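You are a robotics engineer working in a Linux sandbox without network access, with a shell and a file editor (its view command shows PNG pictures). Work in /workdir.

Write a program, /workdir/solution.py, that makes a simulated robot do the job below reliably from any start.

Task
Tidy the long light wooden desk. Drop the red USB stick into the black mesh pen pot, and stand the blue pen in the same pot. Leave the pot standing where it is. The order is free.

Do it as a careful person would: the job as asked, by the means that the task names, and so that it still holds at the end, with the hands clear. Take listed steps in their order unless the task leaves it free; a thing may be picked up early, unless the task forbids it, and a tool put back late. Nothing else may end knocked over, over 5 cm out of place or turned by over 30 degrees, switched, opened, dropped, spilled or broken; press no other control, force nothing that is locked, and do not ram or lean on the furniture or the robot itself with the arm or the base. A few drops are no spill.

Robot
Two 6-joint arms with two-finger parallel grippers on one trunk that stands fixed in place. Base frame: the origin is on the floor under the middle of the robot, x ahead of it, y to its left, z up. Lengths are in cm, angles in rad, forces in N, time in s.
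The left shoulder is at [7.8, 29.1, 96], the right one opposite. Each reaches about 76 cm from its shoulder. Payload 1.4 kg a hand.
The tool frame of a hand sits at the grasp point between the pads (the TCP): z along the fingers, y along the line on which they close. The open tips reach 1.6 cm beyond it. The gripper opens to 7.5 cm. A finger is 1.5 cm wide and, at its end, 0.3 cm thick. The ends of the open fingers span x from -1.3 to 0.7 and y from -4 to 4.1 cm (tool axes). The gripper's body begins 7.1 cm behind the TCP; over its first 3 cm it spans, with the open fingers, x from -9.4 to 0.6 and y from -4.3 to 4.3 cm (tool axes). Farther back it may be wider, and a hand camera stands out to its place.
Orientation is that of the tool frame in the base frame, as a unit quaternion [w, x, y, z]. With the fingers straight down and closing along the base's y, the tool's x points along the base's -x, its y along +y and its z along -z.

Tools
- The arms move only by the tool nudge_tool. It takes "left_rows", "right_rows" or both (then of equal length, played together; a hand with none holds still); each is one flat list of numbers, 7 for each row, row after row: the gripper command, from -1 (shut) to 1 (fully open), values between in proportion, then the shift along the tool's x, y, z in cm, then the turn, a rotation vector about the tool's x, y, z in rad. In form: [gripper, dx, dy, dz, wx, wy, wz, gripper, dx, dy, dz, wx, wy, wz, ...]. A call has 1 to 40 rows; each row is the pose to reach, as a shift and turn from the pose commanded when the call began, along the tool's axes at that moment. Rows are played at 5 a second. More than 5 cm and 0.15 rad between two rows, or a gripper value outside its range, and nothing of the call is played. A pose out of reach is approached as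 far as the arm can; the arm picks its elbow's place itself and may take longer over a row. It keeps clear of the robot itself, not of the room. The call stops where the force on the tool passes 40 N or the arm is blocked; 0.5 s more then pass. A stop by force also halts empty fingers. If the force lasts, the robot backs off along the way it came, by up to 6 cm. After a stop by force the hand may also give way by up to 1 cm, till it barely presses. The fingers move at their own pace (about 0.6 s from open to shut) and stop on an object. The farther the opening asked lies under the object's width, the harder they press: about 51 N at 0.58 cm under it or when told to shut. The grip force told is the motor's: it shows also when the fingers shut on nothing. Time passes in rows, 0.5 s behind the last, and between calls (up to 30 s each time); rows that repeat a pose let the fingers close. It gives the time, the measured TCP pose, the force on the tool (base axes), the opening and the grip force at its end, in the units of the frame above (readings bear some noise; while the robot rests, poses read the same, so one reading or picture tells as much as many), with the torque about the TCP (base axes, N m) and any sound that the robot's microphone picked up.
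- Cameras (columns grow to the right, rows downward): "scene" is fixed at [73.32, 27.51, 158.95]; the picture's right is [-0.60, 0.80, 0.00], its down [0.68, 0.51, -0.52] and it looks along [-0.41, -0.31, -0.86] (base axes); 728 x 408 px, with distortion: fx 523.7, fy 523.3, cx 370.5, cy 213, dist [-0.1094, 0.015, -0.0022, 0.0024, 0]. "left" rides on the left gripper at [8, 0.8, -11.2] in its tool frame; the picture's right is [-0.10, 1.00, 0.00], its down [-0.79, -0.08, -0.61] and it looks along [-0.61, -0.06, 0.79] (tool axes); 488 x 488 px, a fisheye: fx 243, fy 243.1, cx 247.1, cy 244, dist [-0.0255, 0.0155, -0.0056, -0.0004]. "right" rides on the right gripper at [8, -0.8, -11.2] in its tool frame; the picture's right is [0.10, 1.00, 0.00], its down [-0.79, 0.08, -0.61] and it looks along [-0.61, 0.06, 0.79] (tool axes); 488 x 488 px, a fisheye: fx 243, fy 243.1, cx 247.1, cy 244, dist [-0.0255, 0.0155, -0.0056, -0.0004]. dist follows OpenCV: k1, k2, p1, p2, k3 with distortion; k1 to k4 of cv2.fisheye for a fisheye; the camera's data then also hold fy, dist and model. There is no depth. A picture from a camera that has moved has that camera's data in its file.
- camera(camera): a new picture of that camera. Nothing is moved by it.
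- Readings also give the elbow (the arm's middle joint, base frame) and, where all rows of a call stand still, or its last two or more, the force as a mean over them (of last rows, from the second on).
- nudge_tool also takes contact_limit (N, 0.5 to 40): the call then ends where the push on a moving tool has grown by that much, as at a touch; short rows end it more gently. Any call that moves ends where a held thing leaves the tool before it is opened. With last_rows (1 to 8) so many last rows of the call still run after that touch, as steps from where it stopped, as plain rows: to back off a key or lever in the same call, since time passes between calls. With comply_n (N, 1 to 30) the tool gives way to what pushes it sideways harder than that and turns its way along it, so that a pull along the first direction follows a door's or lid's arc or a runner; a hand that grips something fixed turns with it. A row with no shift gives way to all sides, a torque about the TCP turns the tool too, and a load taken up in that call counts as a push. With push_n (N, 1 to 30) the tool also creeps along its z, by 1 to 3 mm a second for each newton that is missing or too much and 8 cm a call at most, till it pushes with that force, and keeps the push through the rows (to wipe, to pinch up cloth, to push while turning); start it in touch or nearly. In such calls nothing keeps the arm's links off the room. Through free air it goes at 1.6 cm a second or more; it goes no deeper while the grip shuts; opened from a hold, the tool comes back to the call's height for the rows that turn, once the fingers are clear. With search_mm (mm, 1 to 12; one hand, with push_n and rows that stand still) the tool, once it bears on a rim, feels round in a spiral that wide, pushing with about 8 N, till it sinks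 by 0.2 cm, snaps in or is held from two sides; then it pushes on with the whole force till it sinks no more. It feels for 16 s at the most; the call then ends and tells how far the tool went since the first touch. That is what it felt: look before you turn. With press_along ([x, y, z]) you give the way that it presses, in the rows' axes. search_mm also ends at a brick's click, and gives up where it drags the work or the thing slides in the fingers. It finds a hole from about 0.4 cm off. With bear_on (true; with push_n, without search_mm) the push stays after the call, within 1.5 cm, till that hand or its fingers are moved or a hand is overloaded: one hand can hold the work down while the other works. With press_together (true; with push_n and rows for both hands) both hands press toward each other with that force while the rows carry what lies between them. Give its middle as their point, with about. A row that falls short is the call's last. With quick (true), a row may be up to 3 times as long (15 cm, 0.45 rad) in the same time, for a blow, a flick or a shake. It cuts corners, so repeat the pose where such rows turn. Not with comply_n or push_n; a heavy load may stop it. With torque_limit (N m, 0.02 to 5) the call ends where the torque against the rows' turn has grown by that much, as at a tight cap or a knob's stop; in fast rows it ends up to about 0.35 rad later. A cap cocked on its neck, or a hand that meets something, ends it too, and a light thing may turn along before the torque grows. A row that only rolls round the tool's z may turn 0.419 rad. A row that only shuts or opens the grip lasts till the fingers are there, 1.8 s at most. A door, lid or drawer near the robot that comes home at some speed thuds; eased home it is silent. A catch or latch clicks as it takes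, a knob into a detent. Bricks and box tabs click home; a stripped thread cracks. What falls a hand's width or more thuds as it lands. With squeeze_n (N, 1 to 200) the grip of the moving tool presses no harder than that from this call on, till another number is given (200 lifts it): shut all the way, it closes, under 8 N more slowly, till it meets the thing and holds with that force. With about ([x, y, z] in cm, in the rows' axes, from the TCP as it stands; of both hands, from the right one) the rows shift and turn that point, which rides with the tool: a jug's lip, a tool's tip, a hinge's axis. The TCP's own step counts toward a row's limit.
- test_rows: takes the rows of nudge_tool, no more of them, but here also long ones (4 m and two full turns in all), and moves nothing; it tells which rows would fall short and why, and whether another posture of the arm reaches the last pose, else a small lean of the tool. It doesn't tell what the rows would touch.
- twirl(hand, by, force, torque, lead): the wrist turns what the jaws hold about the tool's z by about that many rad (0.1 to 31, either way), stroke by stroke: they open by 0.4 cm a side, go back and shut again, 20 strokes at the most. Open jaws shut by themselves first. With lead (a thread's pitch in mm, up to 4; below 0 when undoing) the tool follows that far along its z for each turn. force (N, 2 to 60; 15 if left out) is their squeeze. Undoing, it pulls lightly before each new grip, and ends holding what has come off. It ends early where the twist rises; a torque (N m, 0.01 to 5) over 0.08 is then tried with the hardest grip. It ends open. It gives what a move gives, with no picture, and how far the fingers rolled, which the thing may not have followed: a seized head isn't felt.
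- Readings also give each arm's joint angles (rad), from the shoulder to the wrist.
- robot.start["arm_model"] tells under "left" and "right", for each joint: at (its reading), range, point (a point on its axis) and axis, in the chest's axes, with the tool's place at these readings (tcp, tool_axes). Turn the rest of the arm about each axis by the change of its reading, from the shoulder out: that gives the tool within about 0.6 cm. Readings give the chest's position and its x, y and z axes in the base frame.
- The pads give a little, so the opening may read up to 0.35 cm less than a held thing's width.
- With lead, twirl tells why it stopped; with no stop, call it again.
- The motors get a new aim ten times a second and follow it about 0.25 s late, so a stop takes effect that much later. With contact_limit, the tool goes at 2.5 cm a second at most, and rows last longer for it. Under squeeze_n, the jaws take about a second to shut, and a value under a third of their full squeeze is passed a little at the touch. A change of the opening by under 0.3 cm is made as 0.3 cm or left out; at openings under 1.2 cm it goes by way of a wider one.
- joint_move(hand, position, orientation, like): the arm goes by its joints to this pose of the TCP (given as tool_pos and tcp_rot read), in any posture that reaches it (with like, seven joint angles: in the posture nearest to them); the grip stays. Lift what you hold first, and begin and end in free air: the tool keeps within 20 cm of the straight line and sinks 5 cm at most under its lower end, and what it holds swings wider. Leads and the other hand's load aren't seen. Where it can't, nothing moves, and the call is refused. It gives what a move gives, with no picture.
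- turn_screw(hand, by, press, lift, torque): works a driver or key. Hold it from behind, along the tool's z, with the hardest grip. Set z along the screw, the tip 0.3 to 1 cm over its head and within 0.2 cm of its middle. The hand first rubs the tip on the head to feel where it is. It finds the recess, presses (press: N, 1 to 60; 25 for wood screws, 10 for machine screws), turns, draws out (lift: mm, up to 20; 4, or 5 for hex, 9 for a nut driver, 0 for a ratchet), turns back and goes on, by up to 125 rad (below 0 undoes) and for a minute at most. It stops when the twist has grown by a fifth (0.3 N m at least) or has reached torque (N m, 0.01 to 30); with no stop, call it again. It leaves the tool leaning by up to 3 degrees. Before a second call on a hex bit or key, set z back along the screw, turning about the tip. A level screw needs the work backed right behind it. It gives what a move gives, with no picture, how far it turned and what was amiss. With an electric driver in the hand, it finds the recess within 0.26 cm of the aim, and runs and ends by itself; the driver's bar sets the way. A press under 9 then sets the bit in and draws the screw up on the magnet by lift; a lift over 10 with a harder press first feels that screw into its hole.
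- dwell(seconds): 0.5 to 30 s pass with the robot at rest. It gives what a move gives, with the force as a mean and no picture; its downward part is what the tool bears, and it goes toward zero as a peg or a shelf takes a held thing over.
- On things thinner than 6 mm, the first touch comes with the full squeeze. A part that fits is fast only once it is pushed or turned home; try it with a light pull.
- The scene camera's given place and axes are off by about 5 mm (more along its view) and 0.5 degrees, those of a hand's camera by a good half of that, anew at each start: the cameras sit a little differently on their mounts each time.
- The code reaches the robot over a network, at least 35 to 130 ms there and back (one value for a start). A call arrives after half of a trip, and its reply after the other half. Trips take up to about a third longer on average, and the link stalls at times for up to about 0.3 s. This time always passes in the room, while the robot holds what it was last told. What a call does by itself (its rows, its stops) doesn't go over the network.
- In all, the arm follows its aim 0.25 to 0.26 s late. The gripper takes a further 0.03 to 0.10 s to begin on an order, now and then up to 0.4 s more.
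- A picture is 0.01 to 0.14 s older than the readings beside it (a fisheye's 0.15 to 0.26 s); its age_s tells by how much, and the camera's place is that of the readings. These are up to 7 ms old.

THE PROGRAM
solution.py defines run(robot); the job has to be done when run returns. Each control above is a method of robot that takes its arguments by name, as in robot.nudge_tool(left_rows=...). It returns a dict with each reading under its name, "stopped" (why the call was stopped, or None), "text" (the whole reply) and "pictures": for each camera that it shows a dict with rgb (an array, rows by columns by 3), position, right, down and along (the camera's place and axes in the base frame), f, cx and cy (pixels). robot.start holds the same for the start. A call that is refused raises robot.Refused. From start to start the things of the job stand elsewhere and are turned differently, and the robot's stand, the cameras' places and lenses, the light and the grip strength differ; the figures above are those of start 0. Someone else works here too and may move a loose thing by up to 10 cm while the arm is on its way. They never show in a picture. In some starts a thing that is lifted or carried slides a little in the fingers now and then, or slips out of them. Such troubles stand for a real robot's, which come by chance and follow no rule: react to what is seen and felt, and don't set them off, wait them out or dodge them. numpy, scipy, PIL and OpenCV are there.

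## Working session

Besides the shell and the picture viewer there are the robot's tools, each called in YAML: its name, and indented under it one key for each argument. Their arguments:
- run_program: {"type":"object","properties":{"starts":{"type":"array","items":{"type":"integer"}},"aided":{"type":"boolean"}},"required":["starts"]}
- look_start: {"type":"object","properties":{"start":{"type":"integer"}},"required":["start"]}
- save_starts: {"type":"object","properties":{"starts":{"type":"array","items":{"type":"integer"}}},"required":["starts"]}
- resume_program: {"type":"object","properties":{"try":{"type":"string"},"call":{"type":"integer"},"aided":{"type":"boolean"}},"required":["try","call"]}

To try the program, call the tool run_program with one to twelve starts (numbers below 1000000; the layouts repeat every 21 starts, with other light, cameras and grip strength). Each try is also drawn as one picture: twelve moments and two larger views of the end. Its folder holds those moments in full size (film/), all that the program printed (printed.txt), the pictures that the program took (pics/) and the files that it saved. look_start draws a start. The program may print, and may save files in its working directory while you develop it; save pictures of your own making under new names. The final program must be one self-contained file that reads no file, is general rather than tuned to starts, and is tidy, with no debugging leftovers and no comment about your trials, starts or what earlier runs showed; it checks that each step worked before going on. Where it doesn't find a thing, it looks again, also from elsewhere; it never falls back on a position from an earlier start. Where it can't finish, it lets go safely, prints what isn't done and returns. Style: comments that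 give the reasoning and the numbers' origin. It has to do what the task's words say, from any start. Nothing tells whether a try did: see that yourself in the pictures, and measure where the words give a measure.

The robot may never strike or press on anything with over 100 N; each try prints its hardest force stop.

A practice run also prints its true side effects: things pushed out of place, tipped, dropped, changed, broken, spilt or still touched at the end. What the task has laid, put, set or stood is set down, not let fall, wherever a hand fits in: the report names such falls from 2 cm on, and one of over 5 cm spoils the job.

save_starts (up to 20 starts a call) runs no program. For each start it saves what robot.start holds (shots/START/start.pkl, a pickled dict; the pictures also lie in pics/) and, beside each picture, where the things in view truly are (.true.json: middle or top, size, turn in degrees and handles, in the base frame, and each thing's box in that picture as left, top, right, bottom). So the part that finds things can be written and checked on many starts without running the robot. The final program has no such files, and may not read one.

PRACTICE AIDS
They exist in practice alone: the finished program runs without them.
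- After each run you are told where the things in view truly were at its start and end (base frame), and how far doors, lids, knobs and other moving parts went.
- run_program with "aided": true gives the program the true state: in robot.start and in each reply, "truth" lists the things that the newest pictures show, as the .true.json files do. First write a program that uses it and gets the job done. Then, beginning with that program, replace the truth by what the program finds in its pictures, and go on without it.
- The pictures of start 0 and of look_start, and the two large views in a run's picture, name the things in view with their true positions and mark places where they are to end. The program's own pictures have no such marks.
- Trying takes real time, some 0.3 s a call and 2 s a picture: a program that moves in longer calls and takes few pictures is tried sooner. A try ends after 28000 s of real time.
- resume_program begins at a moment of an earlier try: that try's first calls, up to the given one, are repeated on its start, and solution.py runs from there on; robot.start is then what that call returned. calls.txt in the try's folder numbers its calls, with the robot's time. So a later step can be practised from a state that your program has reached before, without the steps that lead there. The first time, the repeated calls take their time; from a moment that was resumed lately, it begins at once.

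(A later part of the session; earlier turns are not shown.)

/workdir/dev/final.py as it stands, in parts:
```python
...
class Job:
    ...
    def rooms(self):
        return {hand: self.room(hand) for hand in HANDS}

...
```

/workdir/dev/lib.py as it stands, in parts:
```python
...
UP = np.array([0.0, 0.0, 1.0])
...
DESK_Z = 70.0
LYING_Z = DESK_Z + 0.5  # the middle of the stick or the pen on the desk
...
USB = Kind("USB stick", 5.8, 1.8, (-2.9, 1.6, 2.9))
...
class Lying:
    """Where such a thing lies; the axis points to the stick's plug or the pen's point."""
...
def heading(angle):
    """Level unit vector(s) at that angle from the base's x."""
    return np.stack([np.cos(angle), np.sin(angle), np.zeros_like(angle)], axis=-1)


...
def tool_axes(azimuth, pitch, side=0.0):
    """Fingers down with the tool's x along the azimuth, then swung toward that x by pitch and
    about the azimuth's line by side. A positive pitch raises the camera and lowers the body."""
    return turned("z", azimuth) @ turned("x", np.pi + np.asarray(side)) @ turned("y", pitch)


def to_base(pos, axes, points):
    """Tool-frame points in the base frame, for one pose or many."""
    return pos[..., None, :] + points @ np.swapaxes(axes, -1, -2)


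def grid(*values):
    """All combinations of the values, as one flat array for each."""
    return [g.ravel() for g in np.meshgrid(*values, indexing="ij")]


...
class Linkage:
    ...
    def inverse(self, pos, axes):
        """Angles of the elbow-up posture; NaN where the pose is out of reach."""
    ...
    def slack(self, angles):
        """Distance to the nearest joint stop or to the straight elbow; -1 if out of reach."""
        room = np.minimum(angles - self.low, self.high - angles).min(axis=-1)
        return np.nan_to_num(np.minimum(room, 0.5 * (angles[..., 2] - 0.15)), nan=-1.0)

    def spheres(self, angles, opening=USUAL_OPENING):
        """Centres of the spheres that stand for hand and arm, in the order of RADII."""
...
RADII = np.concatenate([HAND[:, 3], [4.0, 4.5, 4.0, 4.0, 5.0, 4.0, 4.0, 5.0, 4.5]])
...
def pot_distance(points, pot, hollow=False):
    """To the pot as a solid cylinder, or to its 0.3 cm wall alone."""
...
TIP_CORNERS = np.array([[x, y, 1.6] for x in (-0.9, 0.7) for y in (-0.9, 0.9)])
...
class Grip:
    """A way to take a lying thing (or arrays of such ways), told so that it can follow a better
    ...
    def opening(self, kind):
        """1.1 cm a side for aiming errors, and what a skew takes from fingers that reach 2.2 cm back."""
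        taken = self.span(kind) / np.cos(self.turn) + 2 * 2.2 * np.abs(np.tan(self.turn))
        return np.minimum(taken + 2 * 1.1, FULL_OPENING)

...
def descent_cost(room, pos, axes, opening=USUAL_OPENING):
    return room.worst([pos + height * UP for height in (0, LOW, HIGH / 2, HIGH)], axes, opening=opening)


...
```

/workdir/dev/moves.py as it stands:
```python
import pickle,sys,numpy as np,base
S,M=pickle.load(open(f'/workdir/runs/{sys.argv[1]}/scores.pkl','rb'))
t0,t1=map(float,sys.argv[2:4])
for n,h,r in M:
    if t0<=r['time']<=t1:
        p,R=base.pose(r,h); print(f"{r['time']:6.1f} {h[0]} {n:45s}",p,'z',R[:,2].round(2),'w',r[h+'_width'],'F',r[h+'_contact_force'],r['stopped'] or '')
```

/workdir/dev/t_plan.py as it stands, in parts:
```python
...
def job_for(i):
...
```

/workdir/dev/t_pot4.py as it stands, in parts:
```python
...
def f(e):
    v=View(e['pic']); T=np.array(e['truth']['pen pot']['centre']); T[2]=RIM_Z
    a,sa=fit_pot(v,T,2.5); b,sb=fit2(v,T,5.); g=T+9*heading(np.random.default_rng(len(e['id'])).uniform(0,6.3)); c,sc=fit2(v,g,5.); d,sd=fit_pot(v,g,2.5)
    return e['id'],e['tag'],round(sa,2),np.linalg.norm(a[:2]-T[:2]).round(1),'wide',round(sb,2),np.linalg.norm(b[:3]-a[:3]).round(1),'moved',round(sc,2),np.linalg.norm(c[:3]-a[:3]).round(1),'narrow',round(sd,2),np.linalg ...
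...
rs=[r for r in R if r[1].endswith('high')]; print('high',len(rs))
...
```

run_program:
  starts: [0,1,4,7,9,13]
  aided: true

```text
start 0: the program ran to its end; ended at 308 s after 215 calls; force stops 2, the hardest at 42 N; side effects: none; picture: runs/023_start0/film.png
truly, at the start (base frame, cm): usb stick middle [45.0, -11.7, 70.4], turned 57.0 degrees; pen pot middle [54.7, 7.9, 74.9], turned 107.0 degrees; pen middle [36.2, 13.9, 70.5], turned -40.0 degrees
truly, at the end (base frame, cm): usb stick middle [32.1, 27.1, 70.4], turned 89.0 degrees; pen pot middle [54.7, 7.9, 74.9], turned 107.0 degrees; pen middle [36.2, 13.9, 70.5], turned -40.0 degrees; pink plastic box middle [29.3, 60.5, 75.5], turned 53.0 degrees
RESULT 24 B it was moved while the hand came down
   z [np.float64(72.2), np.float64(72.2), np.float64(72.02)] w 0.0 F 5.4
RESULT 24 B the fingers did not close on it
   z [np.float64(72.23), np.float64(71.92), np.float64(71.88), np.float64(72.05)] w 0.0 F 6.1
RESULT 24 C the fingers did not close on it
   z [np.float64(72.25), np.float64(72.25), np.float64(71.71)] w 0.0 F 1.7
RESULT 24 D the fingers did not close on it
   z [np.float64(72.23), np.float64(72.23), np.float64(71.78)] w 0.0 F 1.9
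RESULT 24 A the fingers did not close on it
   z [np.float64(72.15), np.float64(72.12), np.float64(71.84)] w 1.76 F 4.1
RESULT 18 B ok 1.73
   z [np.float64(72.36), np.float64(72.19), np.float64(72.16), np.float64(72.14)] w 1.76 F 9.4
RESULT 18 C ok 1.73
   z [np.float64(72.4), np.float64(72.4), np.float64(72.07)] w 1.73 F 5.9
RESULT 18 D ok 1.7
   z [np.float64(72.4), np.float64(72.4), np.float64(72.08)] w 1.79 F 8.4
RESULT 18 A ok 1.73
RESULT 18 A the left arm did not get through its move (stopped in row 1 (left hand): the force on the tool passed its limit at 42 N (the readings are from after the stop); the commanded pose is now the measured one)
   z [np.float64(72.38), np.float64(72.38), np.float64(72.08)] w 1.76 F 6.2
RESULT 18 A ok 1.73
RESULT 18 A the left arm did not get through its move (stopped in row 1 (left hand): the force on the tool passed its limit at 41 N (the readings are from after the stop); the commanded pose is now the measured one)

start 1: the program ran to its end; ended at 269 s after 185 calls; force stops 0; side effects: none; picture: runs/023_start1/film.png
truly, at the start (base frame, cm): usb stick middle [56.8, -26.3, 70.4], turned 45.0 degrees; pen pot middle [37.5, -10.0, 74.9], turned 11.0 degrees; pen middle [52.7, 3.9, 70.5], turned 126.0 degrees
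truly, at the end (base frame, cm): usb stick middle [36.6, 8.2, 70.4], turned -32.0 degrees; pen pot middle [37.5, -10.0, 74.9], turned 11.0 degrees; pen middle [52.7, 3.9, 70.5], turned 126.0 degrees; pink plastic box middle [25.8, 56.9, 75.5], turned 53.0 degrees; thick old television middle [71.2, 29.2, 99.0], turned -40.0 degrees
RESULT 24 D it was moved while the hand came down
   z [np.float64(72.31), np.float64(72.31), np.float64(72.22)] w 0.0 F 3.1
RESULT 24 D the fingers did not close on it
   z [np.float64(72.31), np.float64(72.31), np.float64(72.23)] w 0.0 F 4.1
RESULT 24 A the fingers did not close on it
   z [np.float64(72.32), np.float64(72.3), np.float64(71.45)] w 0.0 F 3.0
RESULT 24 B the fingers did not close on it
   z [np.float64(72.05), np.float64(71.79), np.float64(71.75), np.float64(71.94)] w 0.0 F 4.1
RESULT 24 C the fingers did not close on it
   z [np.float64(71.87), np.float64(71.87), np.float64(71.6)] w 1.69 F 2.8
RESULT 18 D ok 1.69
   z [np.float64(72.36), np.float64(72.36), np.float64(72.15)] w 1.75 F 4.5
RESULT 18 A ok 1.72
   z [np.float64(72.35), np.float64(72.31), np.float64(72.04)] w 1.76 F 9.3
RESULT 18 B ok 1.72
   z [np.float64(72.33), np.float64(72.12), np.float64(72.08), np.float64(71.98)] w 1.75 F 11.5
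RESULT 18 C ok 1.7

start 4: the program ran to its end; ended at 188 s after 102 calls; force stops 0; side effects: none; picture: runs/023_start4/film.png
truly, at the start (base frame, cm): usb stick middle [57.6, -26.2, 70.4], turned -69.0 degrees; pen pot middle [61.2, -3.0, 74.9], turned -98.0 degrees; pen middle [40.9, 2.6, 70.5], turned 15.0 degrees
truly, at the end (base frame, cm): usb stick middle [68.8, -15.6, 70.4], turned -61.0 degrees; pen pot middle [61.2, -3.0, 74.9], turned -98.0 degrees; pen middle [40.9, 2.6, 70.5], turned 15.0 degrees; pink plastic box middle [29.4, 53.4, 75.5], turned 53.0 degrees
RESULT 24 C it was moved while the hand came down
   z [np.float64(72.59), np.float64(72.38), np.float64(72.29), np.float64(72.11)] w 0.0 F 2.7
RESULT 24 C the fingers did not close on it
   z [np.float64(72.62), np.float64(72.62), np.float64(72.58)] w 0.0 F 2.1
RESULT 24 D the fingers did not close on it
   z [np.float64(72.59), np.float64(72.59), np.float64(72.63)] w 0.0 F 1.7
RESULT 24 A the fingers did not close on it
RESULT 24 B there is no clear way for the left arm
RESULT 24 B there is no clear way for the left arm
RESULT 18 C there is no clear way for the left arm
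RESULT 18 C there is no clear way for the left arm
RESULT 18 D there is no clear way for the left arm
RESULT 18 D there is no clear way for the left arm
RESULT 18 A there is no clear way for the left arm
RESULT 18 A there is no clear way for the left arm
RESULT 18 B there is no clear way for the left arm
RESULT 18 B there is no clear way for the left arm

start 7: the program ran to its end; ended at 280 s after 187 calls; force stops 0; side effects: none; picture: runs/023_start7/film.png
truly, at the start (base frame, cm): usb stick middle [51.8, -15.4, 70.4], turned -7.0 degrees; pen pot middle [41.5, -0.2, 74.9], turned -51.0 degrees; pen middle [39.2, 12.7, 70.5], turned 78.0 degrees
truly, at the end (base frame, cm): usb stick middle [32.0, 16.5, 70.4], turned -87.0 degrees; pen pot middle [41.5, -0.2, 74.9], turned -51.0 degrees; pen middle [39.2, 12.7, 70.5], turned 78.0 degrees; pink plastic box middle [29.4, 60.5, 75.5], turned 53.0 degrees
   z [np.float64(72.55), np.float64(72.55), np.float64(72.59)] w 0.0 F 3.6
RESULT 24 D the fingers did not close on it
   z [np.float64(72.59), np.float64(72.59), np.float64(71.93)] w 0.0 F 1.4
RESULT 24 A the fingers did not close on it
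   z [np.float64(72.57), np.float64(72.56), np.float64(71.78)] w 0.0 F 4.8
RESULT 24 B the fingers did not close on it
RESULT 24 C the hand did not get down to the desk
   z [np.float64(72.6), np.float64(72.39), np.float64(72.35), np.float64(72.59)] w 0.0 F 5.0
RESULT 24 C the fingers did not close on it
   z [np.float64(72.42), np.float64(72.42), np.float64(72.16)] w 1.79 F 3.7
RESULT 18 D ok 1.71
   z [np.float64(72.11), np.float64(72.11), np.float64(71.86)] w 1.76 F 5.5
RESULT 18 A ok 1.76
   z [np.float64(72.19), np.float64(72.15), np.float64(71.85)] w 1.76 F 9.2
RESULT 18 B ok 1.68
   z [np.float64(72.2), np.float64(72.0), np.float64(71.96), np.float64(71.82)] w 1.76 F 11.4
RESULT 18 C ok 1.74

start 9: the program ran to its end; ended at 390 s after 254 calls; force stops 2, the hardest at 40 N; side effects: none; picture: runs/023_start9/film.png
truly, at the start (base frame, cm): usb stick middle [57.2, -24.5, 70.4], turned -94.0 degrees; pen pot middle [50.1, -9.0, 74.9], turned -147.0 degrees; pen middle [43.1, 10.7, 70.5], turned 6.0 degrees
truly, at the end (base frame, cm): usb stick middle [32.7, 16.1, 70.4], turned 89.0 degrees; pen pot middle [50.1, -9.0, 74.9], turned -147.0 degrees; pen middle [43.1, 10.7, 70.5], turned 6.0 degrees; pink plastic box middle [25.8, 56.9, 75.5], turned 53.0 degrees; thick old television middle [71.2, 29.2, 99.0], turned -40.0 degrees
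RESULT 24 C the hand did not get down to the desk
RESULT 24 C the hand did not get down to the desk
   z [np.float64(73.02), np.float64(73.02), np.float64(72.77)] w 1.78 F 6.5
RESULT 24 D ok 1.76
RESULT 24 A it was moved while the hand came down
   z [np.float64(72.67), np.float64(72.67), np.float64(72.72)] w 0.0 F 6.3
RESULT 24 A the fingers did not close on it
   z [np.float64(72.68), np.float64(72.68), np.float64(72.31)] w 1.78 F 12.3
RESULT 24 B ok 1.72
   z [np.float64(72.15), np.float64(72.0), np.float64(71.93), np.float64(71.82)] w 1.78 F 9.5
RESULT 18 C ok 1.74
RESULT 18 C the left arm did not get through its move (stopped in row 1 (left hand): the force on the tool passed its limit at 40 N (the readings are from after the stop); the commanded pose is now the measured one)
   z [np.float64(72.16), np.float64(71.99), np.float64(71.92), np.float64(71.8)] w 1.78 F 11.9
RESULT 18 C ok 1.68
   z [np.float64(72.16), np.float64(72.16), np.float64(71.9)] w 1.78 F 7.2
RESULT 18 D ok 1.74
   z [np.float64(72.18), np.float64(72.18), np.float64(71.88)] w 1.76 F 6.0
RESULT 18 A ok 1.72
   z [np.float64(72.22), np.float64(72.17), np.float64(71.89)] w 1.76 F 9.1
RESULT 18 B ok 1.72
RESULT 18 B the left arm did not get through its move (stopped in row 1 (left hand): the force on the tool passed its limit at 40 N (the readings are from after the stop); the commanded pose is now the measured one)
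   z [np.float64(72.17), np.float64(72.13), np.float64(71.84)] w 1.78 F 8.7
RESULT 18 B ok 1.7

start 13: the program ran to its end; ended at 302 s after 190 calls; force stops 0; side effects: none; picture: runs/023_start13/film.png
truly, at the start (base frame, cm): usb stick middle [41.7, -3.3, 70.4], turned -80.0 degrees; pen pot middle [37.7, 5.4, 74.9], turned 33.0 degrees; pen middle [25.1, 5.7, 70.5], turned 46.0 degrees; aa battery middle [54.5, -11.6, 70.7], turned 45.0 degrees
truly, at the end (base frame, cm): usb stick middle [51.0, -6.6, 70.4], turned -81.0 degrees; pen pot middle [37.7, 5.4, 74.9], turned 33.0 degrees; pen middle [25.1, 5.7, 70.5], turned 46.0 degrees; pink plastic box middle [25.8, 56.9, 75.5], turned 53.0 degrees; aa battery middle [54.5, -11.6, 70.7], turned 45.0 degrees; thick old television middle [71.2, 29.2, 99.0], turned -40.0 degrees
RESULT 24 C it was moved while the hand came down
   z [np.float64(73.02), np.float64(72.76), np.float64(72.71), np.float64(72.61)] w 1.85 F 9.7
RESULT 24 C ok 1.85
   z [np.float64(71.97), np.float64(71.97), np.float64(71.84)] w 0.0 F 4.2
RESULT 24 D the fingers did not close on it
   z [np.float64(71.95), np.float64(71.95), np.float64(71.52)] w 0.0 F 2.0
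RESULT 24 A the fingers did not close on it
   z [np.float64(71.99), np.float64(71.95), np.float64(71.78)] w 0.0 F 5.0
RESULT 24 B the fingers did not close on it
   z [np.float64(72.23), np.float64(71.97), np.float64(71.96), np.float64(71.84)] w 1.82 F 6.0
RESULT 18 C ok 1.82
   z [np.float64(71.76), np.float64(71.76), np.float64(71.47)] w 1.8 F 4.4
RESULT 18 D ok 1.8
   z [np.float64(71.64), np.float64(71.64), np.float64(71.47)] w 0.0 F 2.4
RESULT 18 A the fingers did not close on it
   z [np.float64(71.65), np.float64(71.62), np.float64(71.58)] w 0.0 F 5.0
RESULT 18 B the fingers did not close on it
```

```bash
cd /workdir/runs; grep -n -i "stop" 023_start0/calls.txt | cut -c1-300; head -5 023_start0/calls.txt | cut -c1-400; grep -n -i "stop" 023_start9/calls.txt | cut -c1-300
```

```text
1 2.3 s nudge_tool
2 4.5 s nudge_tool
3 4.6 s camera
4 4.7 s camera
5 4.8 s camera
```

View /workdir/runs/023_start0/film.png

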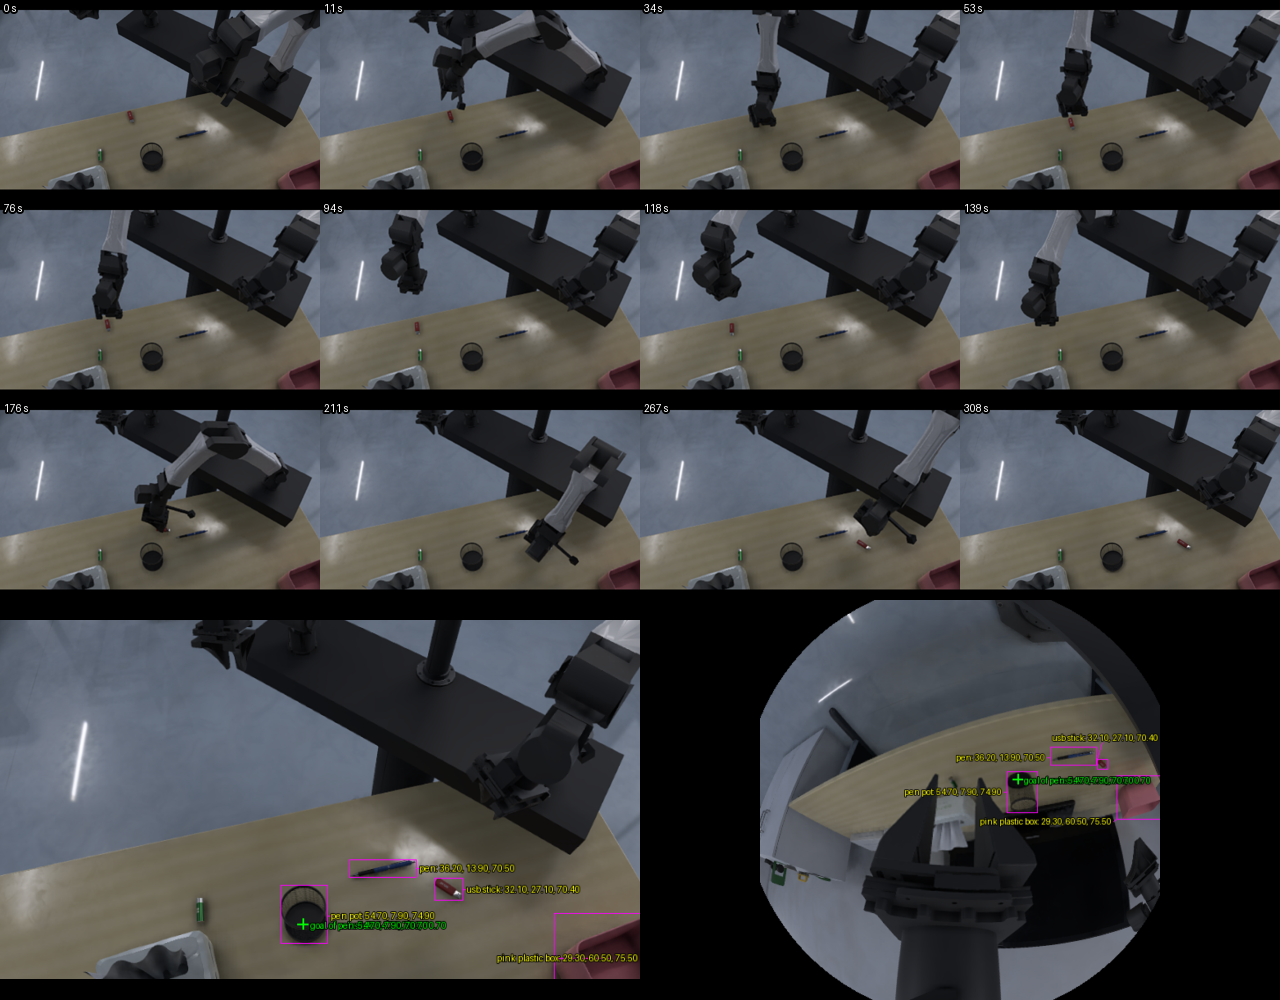

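```bash
cd /workdir/dev; cat final.py bench1.py harness.py > ../solution.py
```

```text
(no output)
```

run_program:
  starts: [0,9]
  aided: true

```text
start 0: the program ran to its end; ended at 261 s after 174 calls; force stops 0; side effects: none; picture: runs/024_start0/film.png
truly, at the start (base frame, cm): usb stick middle [45.0, -11.7, 70.4], turned 57.0 degrees; pen pot middle [54.7, 7.9, 74.9], turned 107.0 degrees; pen middle [36.2, 13.9, 70.5], turned -40.0 degrees
truly, at the end (base frame, cm): usb stick middle [32.4, 27.2, 70.4], turned 89.0 degrees; pen pot middle [54.7, 7.9, 74.9], turned 107.0 degrees; pen middle [36.2, 13.9, 70.5], turned -40.0 degrees; pink plastic box middle [29.3, 60.5, 75.5], turned 53.0 degrees
   z [np.float64(72.49), np.float64(72.44), np.float64(72.09)] w 0.0 F 2.8
RESULT 24 B the fingers did not close on it
   z [np.float64(72.35), np.float64(72.07), np.float64(72.0), np.float64(71.44)] w 0.0 F 2.3
RESULT 24 C the fingers did not close on it
   z [np.float64(72.23), np.float64(72.23), np.float64(71.83)] w 0.0 F 2.6
RESULT 24 D the fingers did not close on it
   z [np.float64(72.25), np.float64(72.25), np.float64(72.03)] w 0.0 F 2.7
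RESULT 24 A the fingers did not close on it
   z [np.float64(72.11), np.float64(72.09), np.float64(71.85)] w 1.76 F 5.5
RESULT 18 B ok 1.73
   z [np.float64(72.38), np.float64(72.24), np.float64(72.17), np.float64(72.13)] w 1.76 F 8.2
RESULT 18 C ok 1.76
   z [np.float64(72.39), np.float64(72.39), np.float64(72.1)] w 1.76 F 5.9
RESULT 18 D ok 1.7
   z [np.float64(72.34), np.float64(72.34), np.float64(72.05)] w 1.79 F 8.1
RESULT 18 A ok 1.73

start 9: the program ran to its end; ended at 350 s after 228 calls; force stops 1, the hardest at 40 N; side effects: none; picture: runs/024_start9/film.png
truly, at the start (base frame, cm): usb stick middle [57.2, -24.5, 70.4], turned -94.0 degrees; pen pot middle [50.1, -9.0, 74.9], turned -147.0 degrees; pen middle [43.1, 10.7, 70.5], turned 6.0 degrees
truly, at the end (base frame, cm): usb stick middle [32.8, 16.1, 70.4], turned 88.0 degrees; pen pot middle [50.1, -9.0, 74.9], turned -147.0 degrees; pen middle [43.1, 10.7, 70.5], turned 6.0 degrees; pink plastic box middle [25.8, 56.9, 75.5], turned 53.0 degrees; thick old television middle [71.2, 29.2, 99.0], turned -40.0 degrees
RESULT 24 C it was moved while the hand came down
   z [np.float64(72.83), np.float64(72.61), np.float64(72.51), np.float64(72.45)] w 1.72 F 6.3
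RESULT 24 C ok 1.72
   z [np.float64(72.74), np.float64(72.74), np.float64(72.83)] w 0.0 F 5.2
RESULT 24 D the fingers did not close on it
   z [np.float64(72.74), np.float64(72.74), np.float64(72.44)] w 1.76 F 3.8
RESULT 24 A ok 1.76
   z [np.float64(72.51), np.float64(72.43), np.float64(72.04)] w 1.78 F 7.6
RESULT 24 B ok 1.72
   z [np.float64(72.16), np.float64(72.01), np.float64(71.92), np.float64(71.82)] w 1.78 F 11.7
RESULT 18 C ok 1.74
RESULT 18 C the left arm did not get through its move (stopped in row 1 (left hand): the force on the tool passed its limit at 40 N (the readings are from after the stop); the commanded pose is now the measured one)
   z [np.float64(72.18), np.float64(72.0), np.float64(71.94), np.float64(71.83)] w 1.76 F 11.4
RESULT 18 C ok 1.7
   z [np.float64(72.15), np.float64(72.15), np.float64(71.88)] w 1.76 F 6.5
RESULT 18 D ok 1.7
   z [np.float64(72.17), np.float64(72.17), np.float64(71.88)] w 1.76 F 6.2
RESULT 18 A ok 1.72
   z [np.float64(72.26), np.float64(72.23), np.float64(71.94)] w 1.76 F 7.3
RESULT 18 B ok 1.72
```

```bash
cd /workdir/dev; python moves.py 024_start9 0 400 | grep -n -B12 -A4 "passed its" | cut -c1-190; echo; python moves.py 024_start9 0 400 | grep "lay_down" | grep -v "travel\|back_off" | cut -c1-150 | tail -40;  python moves.py 024_start0 0 400 | grep "lay_down" | grep -v "travel\|back_off" | cut -c1-150 | tail -20
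```

```text
99- 187.9 l shift<sink<close<pick                         [32.71 15.93 71.96] z [-0.28 -0.18 -0.94] w 2.72 F [-3.8, 0.7, 10.8] 
100- 188.7 l shift<sink<close<pick                         [32.77 15.91 71.92] z [-0.29 -0.18 -0.94] w 2.7 F [-2.6, 0.7, 11.5] 
101- 190.7 l set_opening<close<close<pick                  [33.02 15.89 71.82] z [-0.28 -0.18 -0.94] w 1.86 F [-1.2, 0.0, 10.8] 
102- 192.1 l set_opening<close<close<pick                  [33.02 15.88 71.82] z [-0.28 -0.18 -0.94] w 1.78 F [-0.3, -0.4, 11.7] 
103- 194.7 l shift<pick<<module>                           [32.04 16.24 83.4 ] z [-0.31 -0.17 -0.94] w 1.74 F [1.3, -0.3, -2.0] 
104- 197.1 l travel<go<go_to_pose<lay_down                 [32.02 15.73 83.55] z [-0.01 -0.17 -0.98] w 1.74 F [2.7, -0.7, -0.2] 
105- 199.1 l shift<steer<lay_down                          [32.22 15.52 74.67] z [ 0.   -0.18 -0.98] w 1.74 F [0.6, -0.3, 2.1] 
106- 200.7 l shift<touch_down<lay_down                     [32.23 15.52 72.27] z [ 0.01 -0.19 -0.98] w 1.74 F [0.9, 0.0, 1.6] 
107- 201.6 l shift<sink<touch_down<lay_down                [32.21 15.49 72.1 ] z [ 0.01 -0.19 -0.98] w 1.74 F [-1.0, 1.1, 6.0] 
108- 202.4 l shift<sink<touch_down<lay_down                [32.22 15.5  72.06] z [ 0.   -0.18 -0.98] w 1.74 F [-2.1, 1.9, 10.2] 
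109- 203.2 l shift<sink<touch_down<lay_down                [32.33 15.49 71.85] z [ 0.01 -0.18 -0.98] w 1.72 F [-2.5, 1.3, 9.1] 
110- 204.0 l shift<sink<touch_down<lay_down                [32.35 15.51 71.78] z [ 0.01 -0.18 -0.98] w 1.72 F [-3.3, 1.5, 15.6] 
111: 204.8 l set_opening<let_go<lay_down<<module>          [32.35 15.51 71.64] z [ 0.01 -0.18 -0.98] w 3.0 F [0.0, 0.1, 1.5] stopped in row 1 (left hand): the force on the tool passed its li
112- 207.2 l shift<back_off<recover                        [32.1  15.73 83.62] z [-0.   -0.18 -0.98] w 3.0 F [3.1, -2.4, -3.0] 
113- 210.7 l travel<go<look_closely<locate                 [32.18 15.88 92.33] z [-0.   -0.01 -1.  ] w 3.0 F [-5.5, 0.7, -2.3] 
114- 214.7 l travel<go<go_to_pose<hover<pick               [31.77 14.75 84.13] z [-0.29 -0.18 -0.94] w 4.0 F [2.2, -2.2, 0.3] 
115- 215.8 l shift<steer<pick                              [31.47 15.36 82.89] z [-0.29 -0.18 -0.94] w 4.0 F [3.5, -3.6, 0.4] 

 126.7 l shift<steer<lay_down                          [32.2   7.49 74.85] z [ 0.01 -0.18 -0.98] w 1.72 F [-1.0, 1.1, 1.3] 
 128.3 l shift<touch_down<lay_down                     [32.18  7.5  72.46] z [ 0.   -0.19 -0.98] w 1.72 F [-1.4, 0.8, 3.1] 
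 129.1 l shift<sink<touch_down<lay_down                [32.21  7.56 72.35] z [ 0.01 -0.18 -0.98] w 1.7 F [0.1, -0.2, 5.6] 
 129.9 l shift<sink<touch_down<lay_down                [32.17  7.52 72.31] z [ 0.01 -0.18 -0.98] w 1.7 F [-1.7, 1.9, 9.5] 
 130.7 l shift<sink<touch_down<lay_down                [32.18  7.53 72.28] z [ 0.01 -0.18 -0.98] w 1.7 F [-4.4, 2.8, 13.6] 
 132.3 l set_opening<let_go<lay_down<<module>          [32.34  7.41 71.64] z [ 0.01 -0.19 -0.98] w 3.0 F [-0.8, 2.0, 9.6] 
 161.9 l shift<steer<lay_down                          [32.3  15.67 74.64] z [ 0.   -0.18 -0.98] w 1.68 F [0.1, -0.4, 2.0] 
 163.3 l shift<touch_down<lay_down                     [32.31 15.63 72.45] z [ 0.   -0.18 -0.98] w 1.68 F [-2.1, 0.2, 4.8] 
 164.1 l shift<sink<touch_down<lay_down                [32.35 15.69 72.27] z [ 0.01 -0.18 -0.98] w 1.68 F [-3.8, 0.6, 7.3] 
 164.9 l shift<sink<touch_down<lay_down                [32.35 15.68 72.24] z [ 0.01 -0.18 -0.98] w 1.68 F [-3.8, 1.8, 11.2] 
 165.7 l shift<sink<touch_down<lay_down                [32.37 15.68 72.23] z [ 0.01 -0.18 -0.98] w 1.68 F [-4.8, 1.1, 15.9] 
 167.3 l set_opening<let_go<lay_down<<module>          [32.43 15.64 71.57] z [ 0.01 -0.18 -0.98] w 2.98 F [-1.5, 0.0, 10.6] 
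 199.1 l shift<steer<lay_down                          [32.22 15.52 74.67] z [ 0.   -0.18 -0.98] w 1.74 F [0.6, -0.3, 2.1] 
 200.7 l shift<touch_down<lay_down                     [32.23 15.52 72.27] z [ 0.01 -0.19 -0.98] w 1.74 F [0.9, 0.0, 1.6] 
 201.6 l shift<sink<touch_down<lay_down                [32.21 15.49 72.1 ] z [ 0.01 -0.19 -0.98] w 1.74 F [-1.0, 1.1, 6.0] 
 202.4 l shift<sink<touch_down<lay_down                [32.22 15.5  72.06] z [ 0.   -0.18 -0.98] w 1.74 F [-2.1, 1.9, 10.2] 
 203.2 l shift<sink<touch_down<lay_down                [32.33 15.49 71.85] z [ 0.01 -0.18 -0.98] w 1.72 F [-2.5, 1.3, 9.1] 
 204.0 l shift<sink<touch_down<lay_down                [32.35 15.51 71.78] z [ 0.01 -0.18 -0.98] w 1.72 F [-3.3, 1.5, 15.6] 
 204.8 l set_opening<let_go<lay_down<<module>          [32.35 15.51 71.64] z [ 0.01 -0.18 -0.98] w 3.0 F [0.0, 0.1, 1.5] stopped in row 1 (left hand):
 236.9 l shift<steer<lay_down                          [32.26 15.49 74.74] z [ 0.   -0.19 -0.98] w 1.7 F [-0.3, 1.3, 2.4] 
 238.5 l shift<touch_down<lay_down                     [32.31 15.44 72.18] z [ 0.   -0.19 -0.98] w 1.7 F [-0.1, 0.1, 1.3] 
 239.3 l shift<sink<touch_down<lay_down                [32.31 15.44 72.13] z [ 0.   -0.19 -0.98] w 1.7 F [-1.9, 0.7, 5.3] 
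 240.2 l shift<sink<touch_down<lay_down                [32.32 15.5  72.08] z [ 0.   -0.19 -0.98] w 1.7 F [-1.4, 1.4, 9.4] 
 241.8 l set_opening<let_go<lay_down<<module>          [32.37 15.42 71.61] z [ 0.01 -0.19 -0.98] w 3.0 F [-1.2, 1.0, 5.6] 
 270.4 l shift<steer<lay_down                          [32.3  15.47 74.67] z [ 0.01 -0.19 -0.98] w 1.7 F [-0.8, 0.6, 3.2] 
 272.1 l shift<touch_down<lay_down                     [32.24 15.48 72.18] z [ 0.   -0.19 -0.98] w 1.7 F [1.4, 0.0, 2.3] 
 272.9 l shift<sink<touch_down<lay_down                [32.26 15.44 72.1 ] z [ 0.01 -0.19 -0.98] w 1.7 F [0.4, 1.2, 5.3] 
 273.7 l shift<sink<touch_down<lay_down                [32.26 15.45 72.07] z [ 0.01 -0.19 -0.98] w 1.7 F [-2.3, 0.9, 9.4] 
 275.3 l set_opening<let_go<lay_down<<module>          [32.32 15.43 71.61] z [ 0.01 -0.18 -0.98] w 3.0 F [0.7, 0.6, 4.9] 
 303.9 l shift<steer<lay_down                          [32.18  7.37 74.85] z [ 0.   -0.19 -0.98] w 1.72 F [0.3, 0.9, 1.7] 
 305.5 l shift<touch_down<lay_down                     [32.15  7.4  72.16] z [ 0.   -0.19 -0.98] w 1.72 F [0.2, -1.3, 2.4] 
 306.3 l shift<sink<touch_down<lay_down                [32.16  7.42 72.14] z [ 0.   -0.19 -0.98] w 1.72 F [-0.4, 0.5, 4.9] 
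 307.1 l shift<sink<touch_down<lay_down                [32.16  7.43 72.11] z [ 0.   -0.19 -0.98] w 1.72 F [-1.9, 2.4, 7.5] 
 308.7 l set_opening<let_go<lay_down<<module>          [32.26  7.32 71.68] z [ 0.01 -0.19 -0.98] w 3.02 F [-0.2, 0.3, 4.2] 
 338.3 l shift<steer<lay_down                          [32.24 15.69 74.72] z [ 0.   -0.18 -0.98] w 1.7 F [-0.3, -1.2, 1.5] 
 339.9 l shift<touch_down<lay_down                     [32.25 15.67 72.23] z [ 0.   -0.18 -0.98] w 1.7 F [-0.2, -1.2, 2.0] 
 340.8 l shift<sink<touch_down<lay_down                [32.29 15.68 72.09] z [ 0.   -0.18 -0.98] w 1.7 F [-1.6, -0.2, 4.7] 
 341.6 l shift<sink<touch_down<lay_down                [32.27 15.63 72.07] z [ 0.   -0.18 -0.98] w 1.7 F [0.4, -0.8, 7.0] 
 342.4 l shift<sink<touch_down<lay_down                [32.27 15.66 72.03] z [ 0.   -0.18 -0.98] w 1.7 F [-4.7, 1.4, 12.7] 
 344.0 l set_opening<let_go<lay_down<<module>          [32.41 15.62 71.56] z [ 0.01 -0.18 -0.98] w 3.0 F [-2.3, 0.4, 9.5] 
 138.7 r shift<steer<lay_down                          [40.52  3.68 74.61] z [-0.07  0.16 -0.99] w 1.66 F [0.6, 0.3, 1.7] 
 140.1 r shift<touch_down<lay_down                     [40.53  3.72 72.59] z [-0.07  0.15 -0.99] w 1.66 F [-2.2, -3.6, 3.5] 
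 140.8 r shift<sink<touch_down<lay_down                [40.53  3.72 72.57] z [-0.08  0.15 -0.99] w 1.66 F [-4.2, -4.2, 5.5] 
 141.6 r shift<sink<touch_down<lay_down                [40.52  3.72 72.54] z [-0.08  0.15 -0.99] w 1.66 F [-4.4, -5.4, 6.6] 
 143.2 r set_opening<let_go<lay_down<<module>          [40.69  3.95 71.95] z [-0.07  0.16 -0.98] w 2.98 F [-1.1, -2.1, 2.5] 
 178.7 l shift<steer<lay_down                          [32.14 27.71 74.57] z [ 0.01 -0.17 -0.99] w 1.73 F [-0.9, 0.0, 1.8] 
 180.1 l shift<touch_down<lay_down                     [32.14 27.76 72.16] z [ 0.   -0.17 -0.99] w 1.73 F [-0.3, 0.1, 1.3] 
 180.9 l shift<sink<touch_down<lay_down                [32.16 27.74 72.06] z [ 0.   -0.17 -0.99] w 1.73 F [-0.8, -1.9, 8.2] 
 182.4 l set_opening<let_go<lay_down<<module>          [31.96 27.79 71.68] z [-0.   -0.17 -0.99] w 3.01 F [0.3, -1.4, 1.5] 
 213.4 l shift<steer<lay_down                          [32.12 27.53 74.61] z [ 0.01 -0.18 -0.98] w 1.66 F [-0.1, 1.1, 2.0] 
 214.8 l shift<touch_down<lay_down                     [32.11 27.56 72.15] z [ 0.01 -0.18 -0.98] w 1.66 F [0.5, -0.7, 1.7] 
 215.5 l shift<sink<touch_down<lay_down                [32.06 27.61 71.95] z [ 0.   -0.18 -0.98] w 1.66 F [1.6, -0.4, 4.1] 
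 216.3 l shift<sink<touch_down<lay_down                [32.06 27.58 71.93] z [ 0.   -0.18 -0.98] w 1.66 F [-1.0, -0.1, 10.0] 
 217.9 l set_opening<let_go<lay_down<<module>          [31.86 27.63 71.6 ] z [-0.   -0.18 -0.98] w 2.98 F [-0.8, 0.5, 7.9] 
 250.1 l shift<steer<lay_down                          [32.15 27.74 74.55] z [ 0.   -0.18 -0.98] w 1.73 F [1.5, 0.2, 3.0] 
 251.4 l shift<touch_down<lay_down                     [32.07 27.68 72.12] z [-0.   -0.18 -0.98] w 1.73 F [0.1, 0.1, 2.8] 
 252.2 l shift<sink<touch_down<lay_down                [32.13 27.64 72.03] z [ 0.   -0.18 -0.98] w 1.73 F [-1.5, 0.4, 7.0] 
 253.0 l shift<sink<touch_down<lay_down                [32.14 27.64 72.  ] z [ 0.   -0.18 -0.98] w 1.7 F [-3.2, -0.3, 11.3] 
 254.5 l set_opening<let_go<lay_down<<module>          [32.13 27.69 71.59] z [-0.   -0.18 -0.98] w 3.01 F [-1.9, -0.2, 6.9] 
```

```bash
cd /workdir/dev; cat > t_411b.py <<'EOF'
from t_plan import *
j,T=job_for(12); rs=j.rooms(); print(j.pot)
ly=Lying(USB,np.array([62.0,-2.7,70.5]),heading(np.radians(-4)))
for h,room in rs.items():
  for sk in (0,20,30,40,50):
    for sl in (0,1,2):
      se,skew,pitch,side=grid([0,np.pi],np.radians([sk,-sk]),np.radians(np.arange(-45,21,5)),np.radians(np.arange(-18,19,6)))
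      az=np.radians(-4)+se+skew
      axes=tool_axes(az,pitch,side); spot=ly.centre+sl*ly.axis
      height=DESK_Z-to_base(np.zeros(3),axes,TIP_CORNERS)[...,2].min(axis=-1); f=axes[...,2]; pos=spot+f*((height-LYING_Z)/f[...,2])[...,None]
      op=float(Grip(ly.axis,skew=np.radians(sk)).opening(USB))
      c=descent_cost(room,pos,axes,op)
      ang=room.linkage.inverse(pos,axes); sp=room.linkage.spheres(ang,op); d=np.nan_to_num(pot_distance(sp,j.pot)-RADII,nan=-9)
      s0=room.linkage.slack(ang); s1=room.linkage.slack(room.linkage.inverse(pos+12*UP,axes))
      ok=(s0>0.04)&(s1>0.04); m=np.where(ok,d.min(axis=1),-9); i=np.argmax(m)
      print(h,'skew',sk,'slide',sl,'open',round(op,1),'cost',round(c.min(),1),'| best gap',m[i].round(1),d[i].argmin(),np.degrees([az[i],pitch[i],side[i]]).round(),s0[i].round(2),s1[i].round(2))
EOF
python t_411b.py
```

```text
[53.  -0.9 79.8]
left skew 0 slide 0 open 4.0 cost 207.7 | best gap -2.4 41 [176. -35.  18.] 0.2 0.14
left skew 0 slide 1 open 4.0 cost 107.5 | best gap -2.3 35 [176. -45.  18.] 0.34 0.32
left skew 0 slide 2 open 4.0 cost 109.4 | best gap -3.2 41 [176. -45.  18.] 0.29 0.28
left skew 20 slide 0 open 5.7 cost 203.8 | best gap -2.1 34 [156. -40.  18.] 0.23 0.2
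left skew 20 slide 1 open 5.7 cost 204.0 | best gap -1.6 34 [156. -40.  18.] 0.17 0.12
left skew 20 slide 2 open 5.7 cost 107.8 | best gap -1.3 34 [156. -45.  18.] 0.23 0.22
left skew 30 slide 0 open 6.8 cost 210.3 | best gap -1.9 34 [146. -40.  18.] 0.14 0.08
left skew 30 slide 1 open 6.8 cost 208.7 | best gap -1.6 34 [146. -45.  18.] 0.22 0.2
left skew 30 slide 2 open 6.8 cost 205.9 | best gap -0.7 34 [146. -45.  18.] 0.15 0.12
left skew 40 slide 0 open 7.5 cost 211.6 | best gap -2.2 26 [136. -45.  18.] 0.17 0.14
left skew 40 slide 1 open 7.5 cost 208.3 | best gap -1.5 26 [136. -45.  12.] 0.14 0.09
left skew 40 slide 2 open 7.5 cost 208.3 | best gap -1.2 34 [136. -45.   6.] 0.1 0.04
left skew 50 slide 0 open 7.5 cost 214.8 | best gap -2.9 26 [126. -45.   6.] 0.16 0.11
left skew 50 slide 1 open 7.5 cost 213.0 | best gap -2.2 26 [126. -45.   0.] 0.16 0.11
left skew 50 slide 2 open 7.5 cost 211.2 | best gap -2.0 34 [126. -45.  -6.] 0.17 0.13
right skew 0 slide 0 open 4.0 cost 202.3 | best gap -0.9 41 [176. -30. -18.] 0.26 0.2
right skew 0 slide 1 open 4.0 cost 104.5 | best gap -1.2 41 [176. -30. -18.] 0.2 0.13
right skew 0 slide 2 open 4.0 cost 104.8 | best gap -1.5 41 [176. -35. -18.] 0.26 0.21
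right skew 20 slide 0 open 5.7 cost 105.0 | best gap -0.3 36 [196. -30. -18.] 0.15 0.05
right skew 20 slide 1 open 5.7 cost 105.5 | best gap -0.1 36 [196. -35. -18.] 0.24 0.18
right skew 20 slide 2 open 5.7 cost 101.7 | best gap 0.8 36 [196. -35. -18.] 0.17 0.1
right skew 30 slide 0 open 6.8 cost 104.7 | best gap -0.9 24 [206. -35. -18.] 0.22 0.16
right skew 30 slide 1 open 6.8 cost 105.5 | best gap 0.0 24 [206. -35. -18.] 0.15 0.06
right skew 30 slide 2 open 6.8 cost 102.2 | best gap 0.5 24 [206. -40. -18.] 0.23 0.19
right skew 40 slide 0 open 7.5 cost 205.5 | best gap -1.2 24 [216. -40. -18.] 0.25 0.21
right skew 40 slide 1 open 7.5 cost 103.2 | best gap -0.3 24 [216. -40. -18.] 0.19 0.14
right skew 40 slide 2 open 7.5 cost 101.2 | best gap 0.3 24 [216. -45. -18.] 0.26 0.23
right skew 50 slide 0 open 7.5 cost 103.9 | best gap -0.6 24 [226. -45. -18.] 0.25 0.23
right skew 50 slide 1 open 7.5 cost 102.5 | best gap 0.2 24 [226. -45. -18.] 0.19 0.16
right skew 50 slide 2 open 7.5 cost 1.9 | best gap 1.0 24 [226. -45. -18.] 0.11 0.05
```

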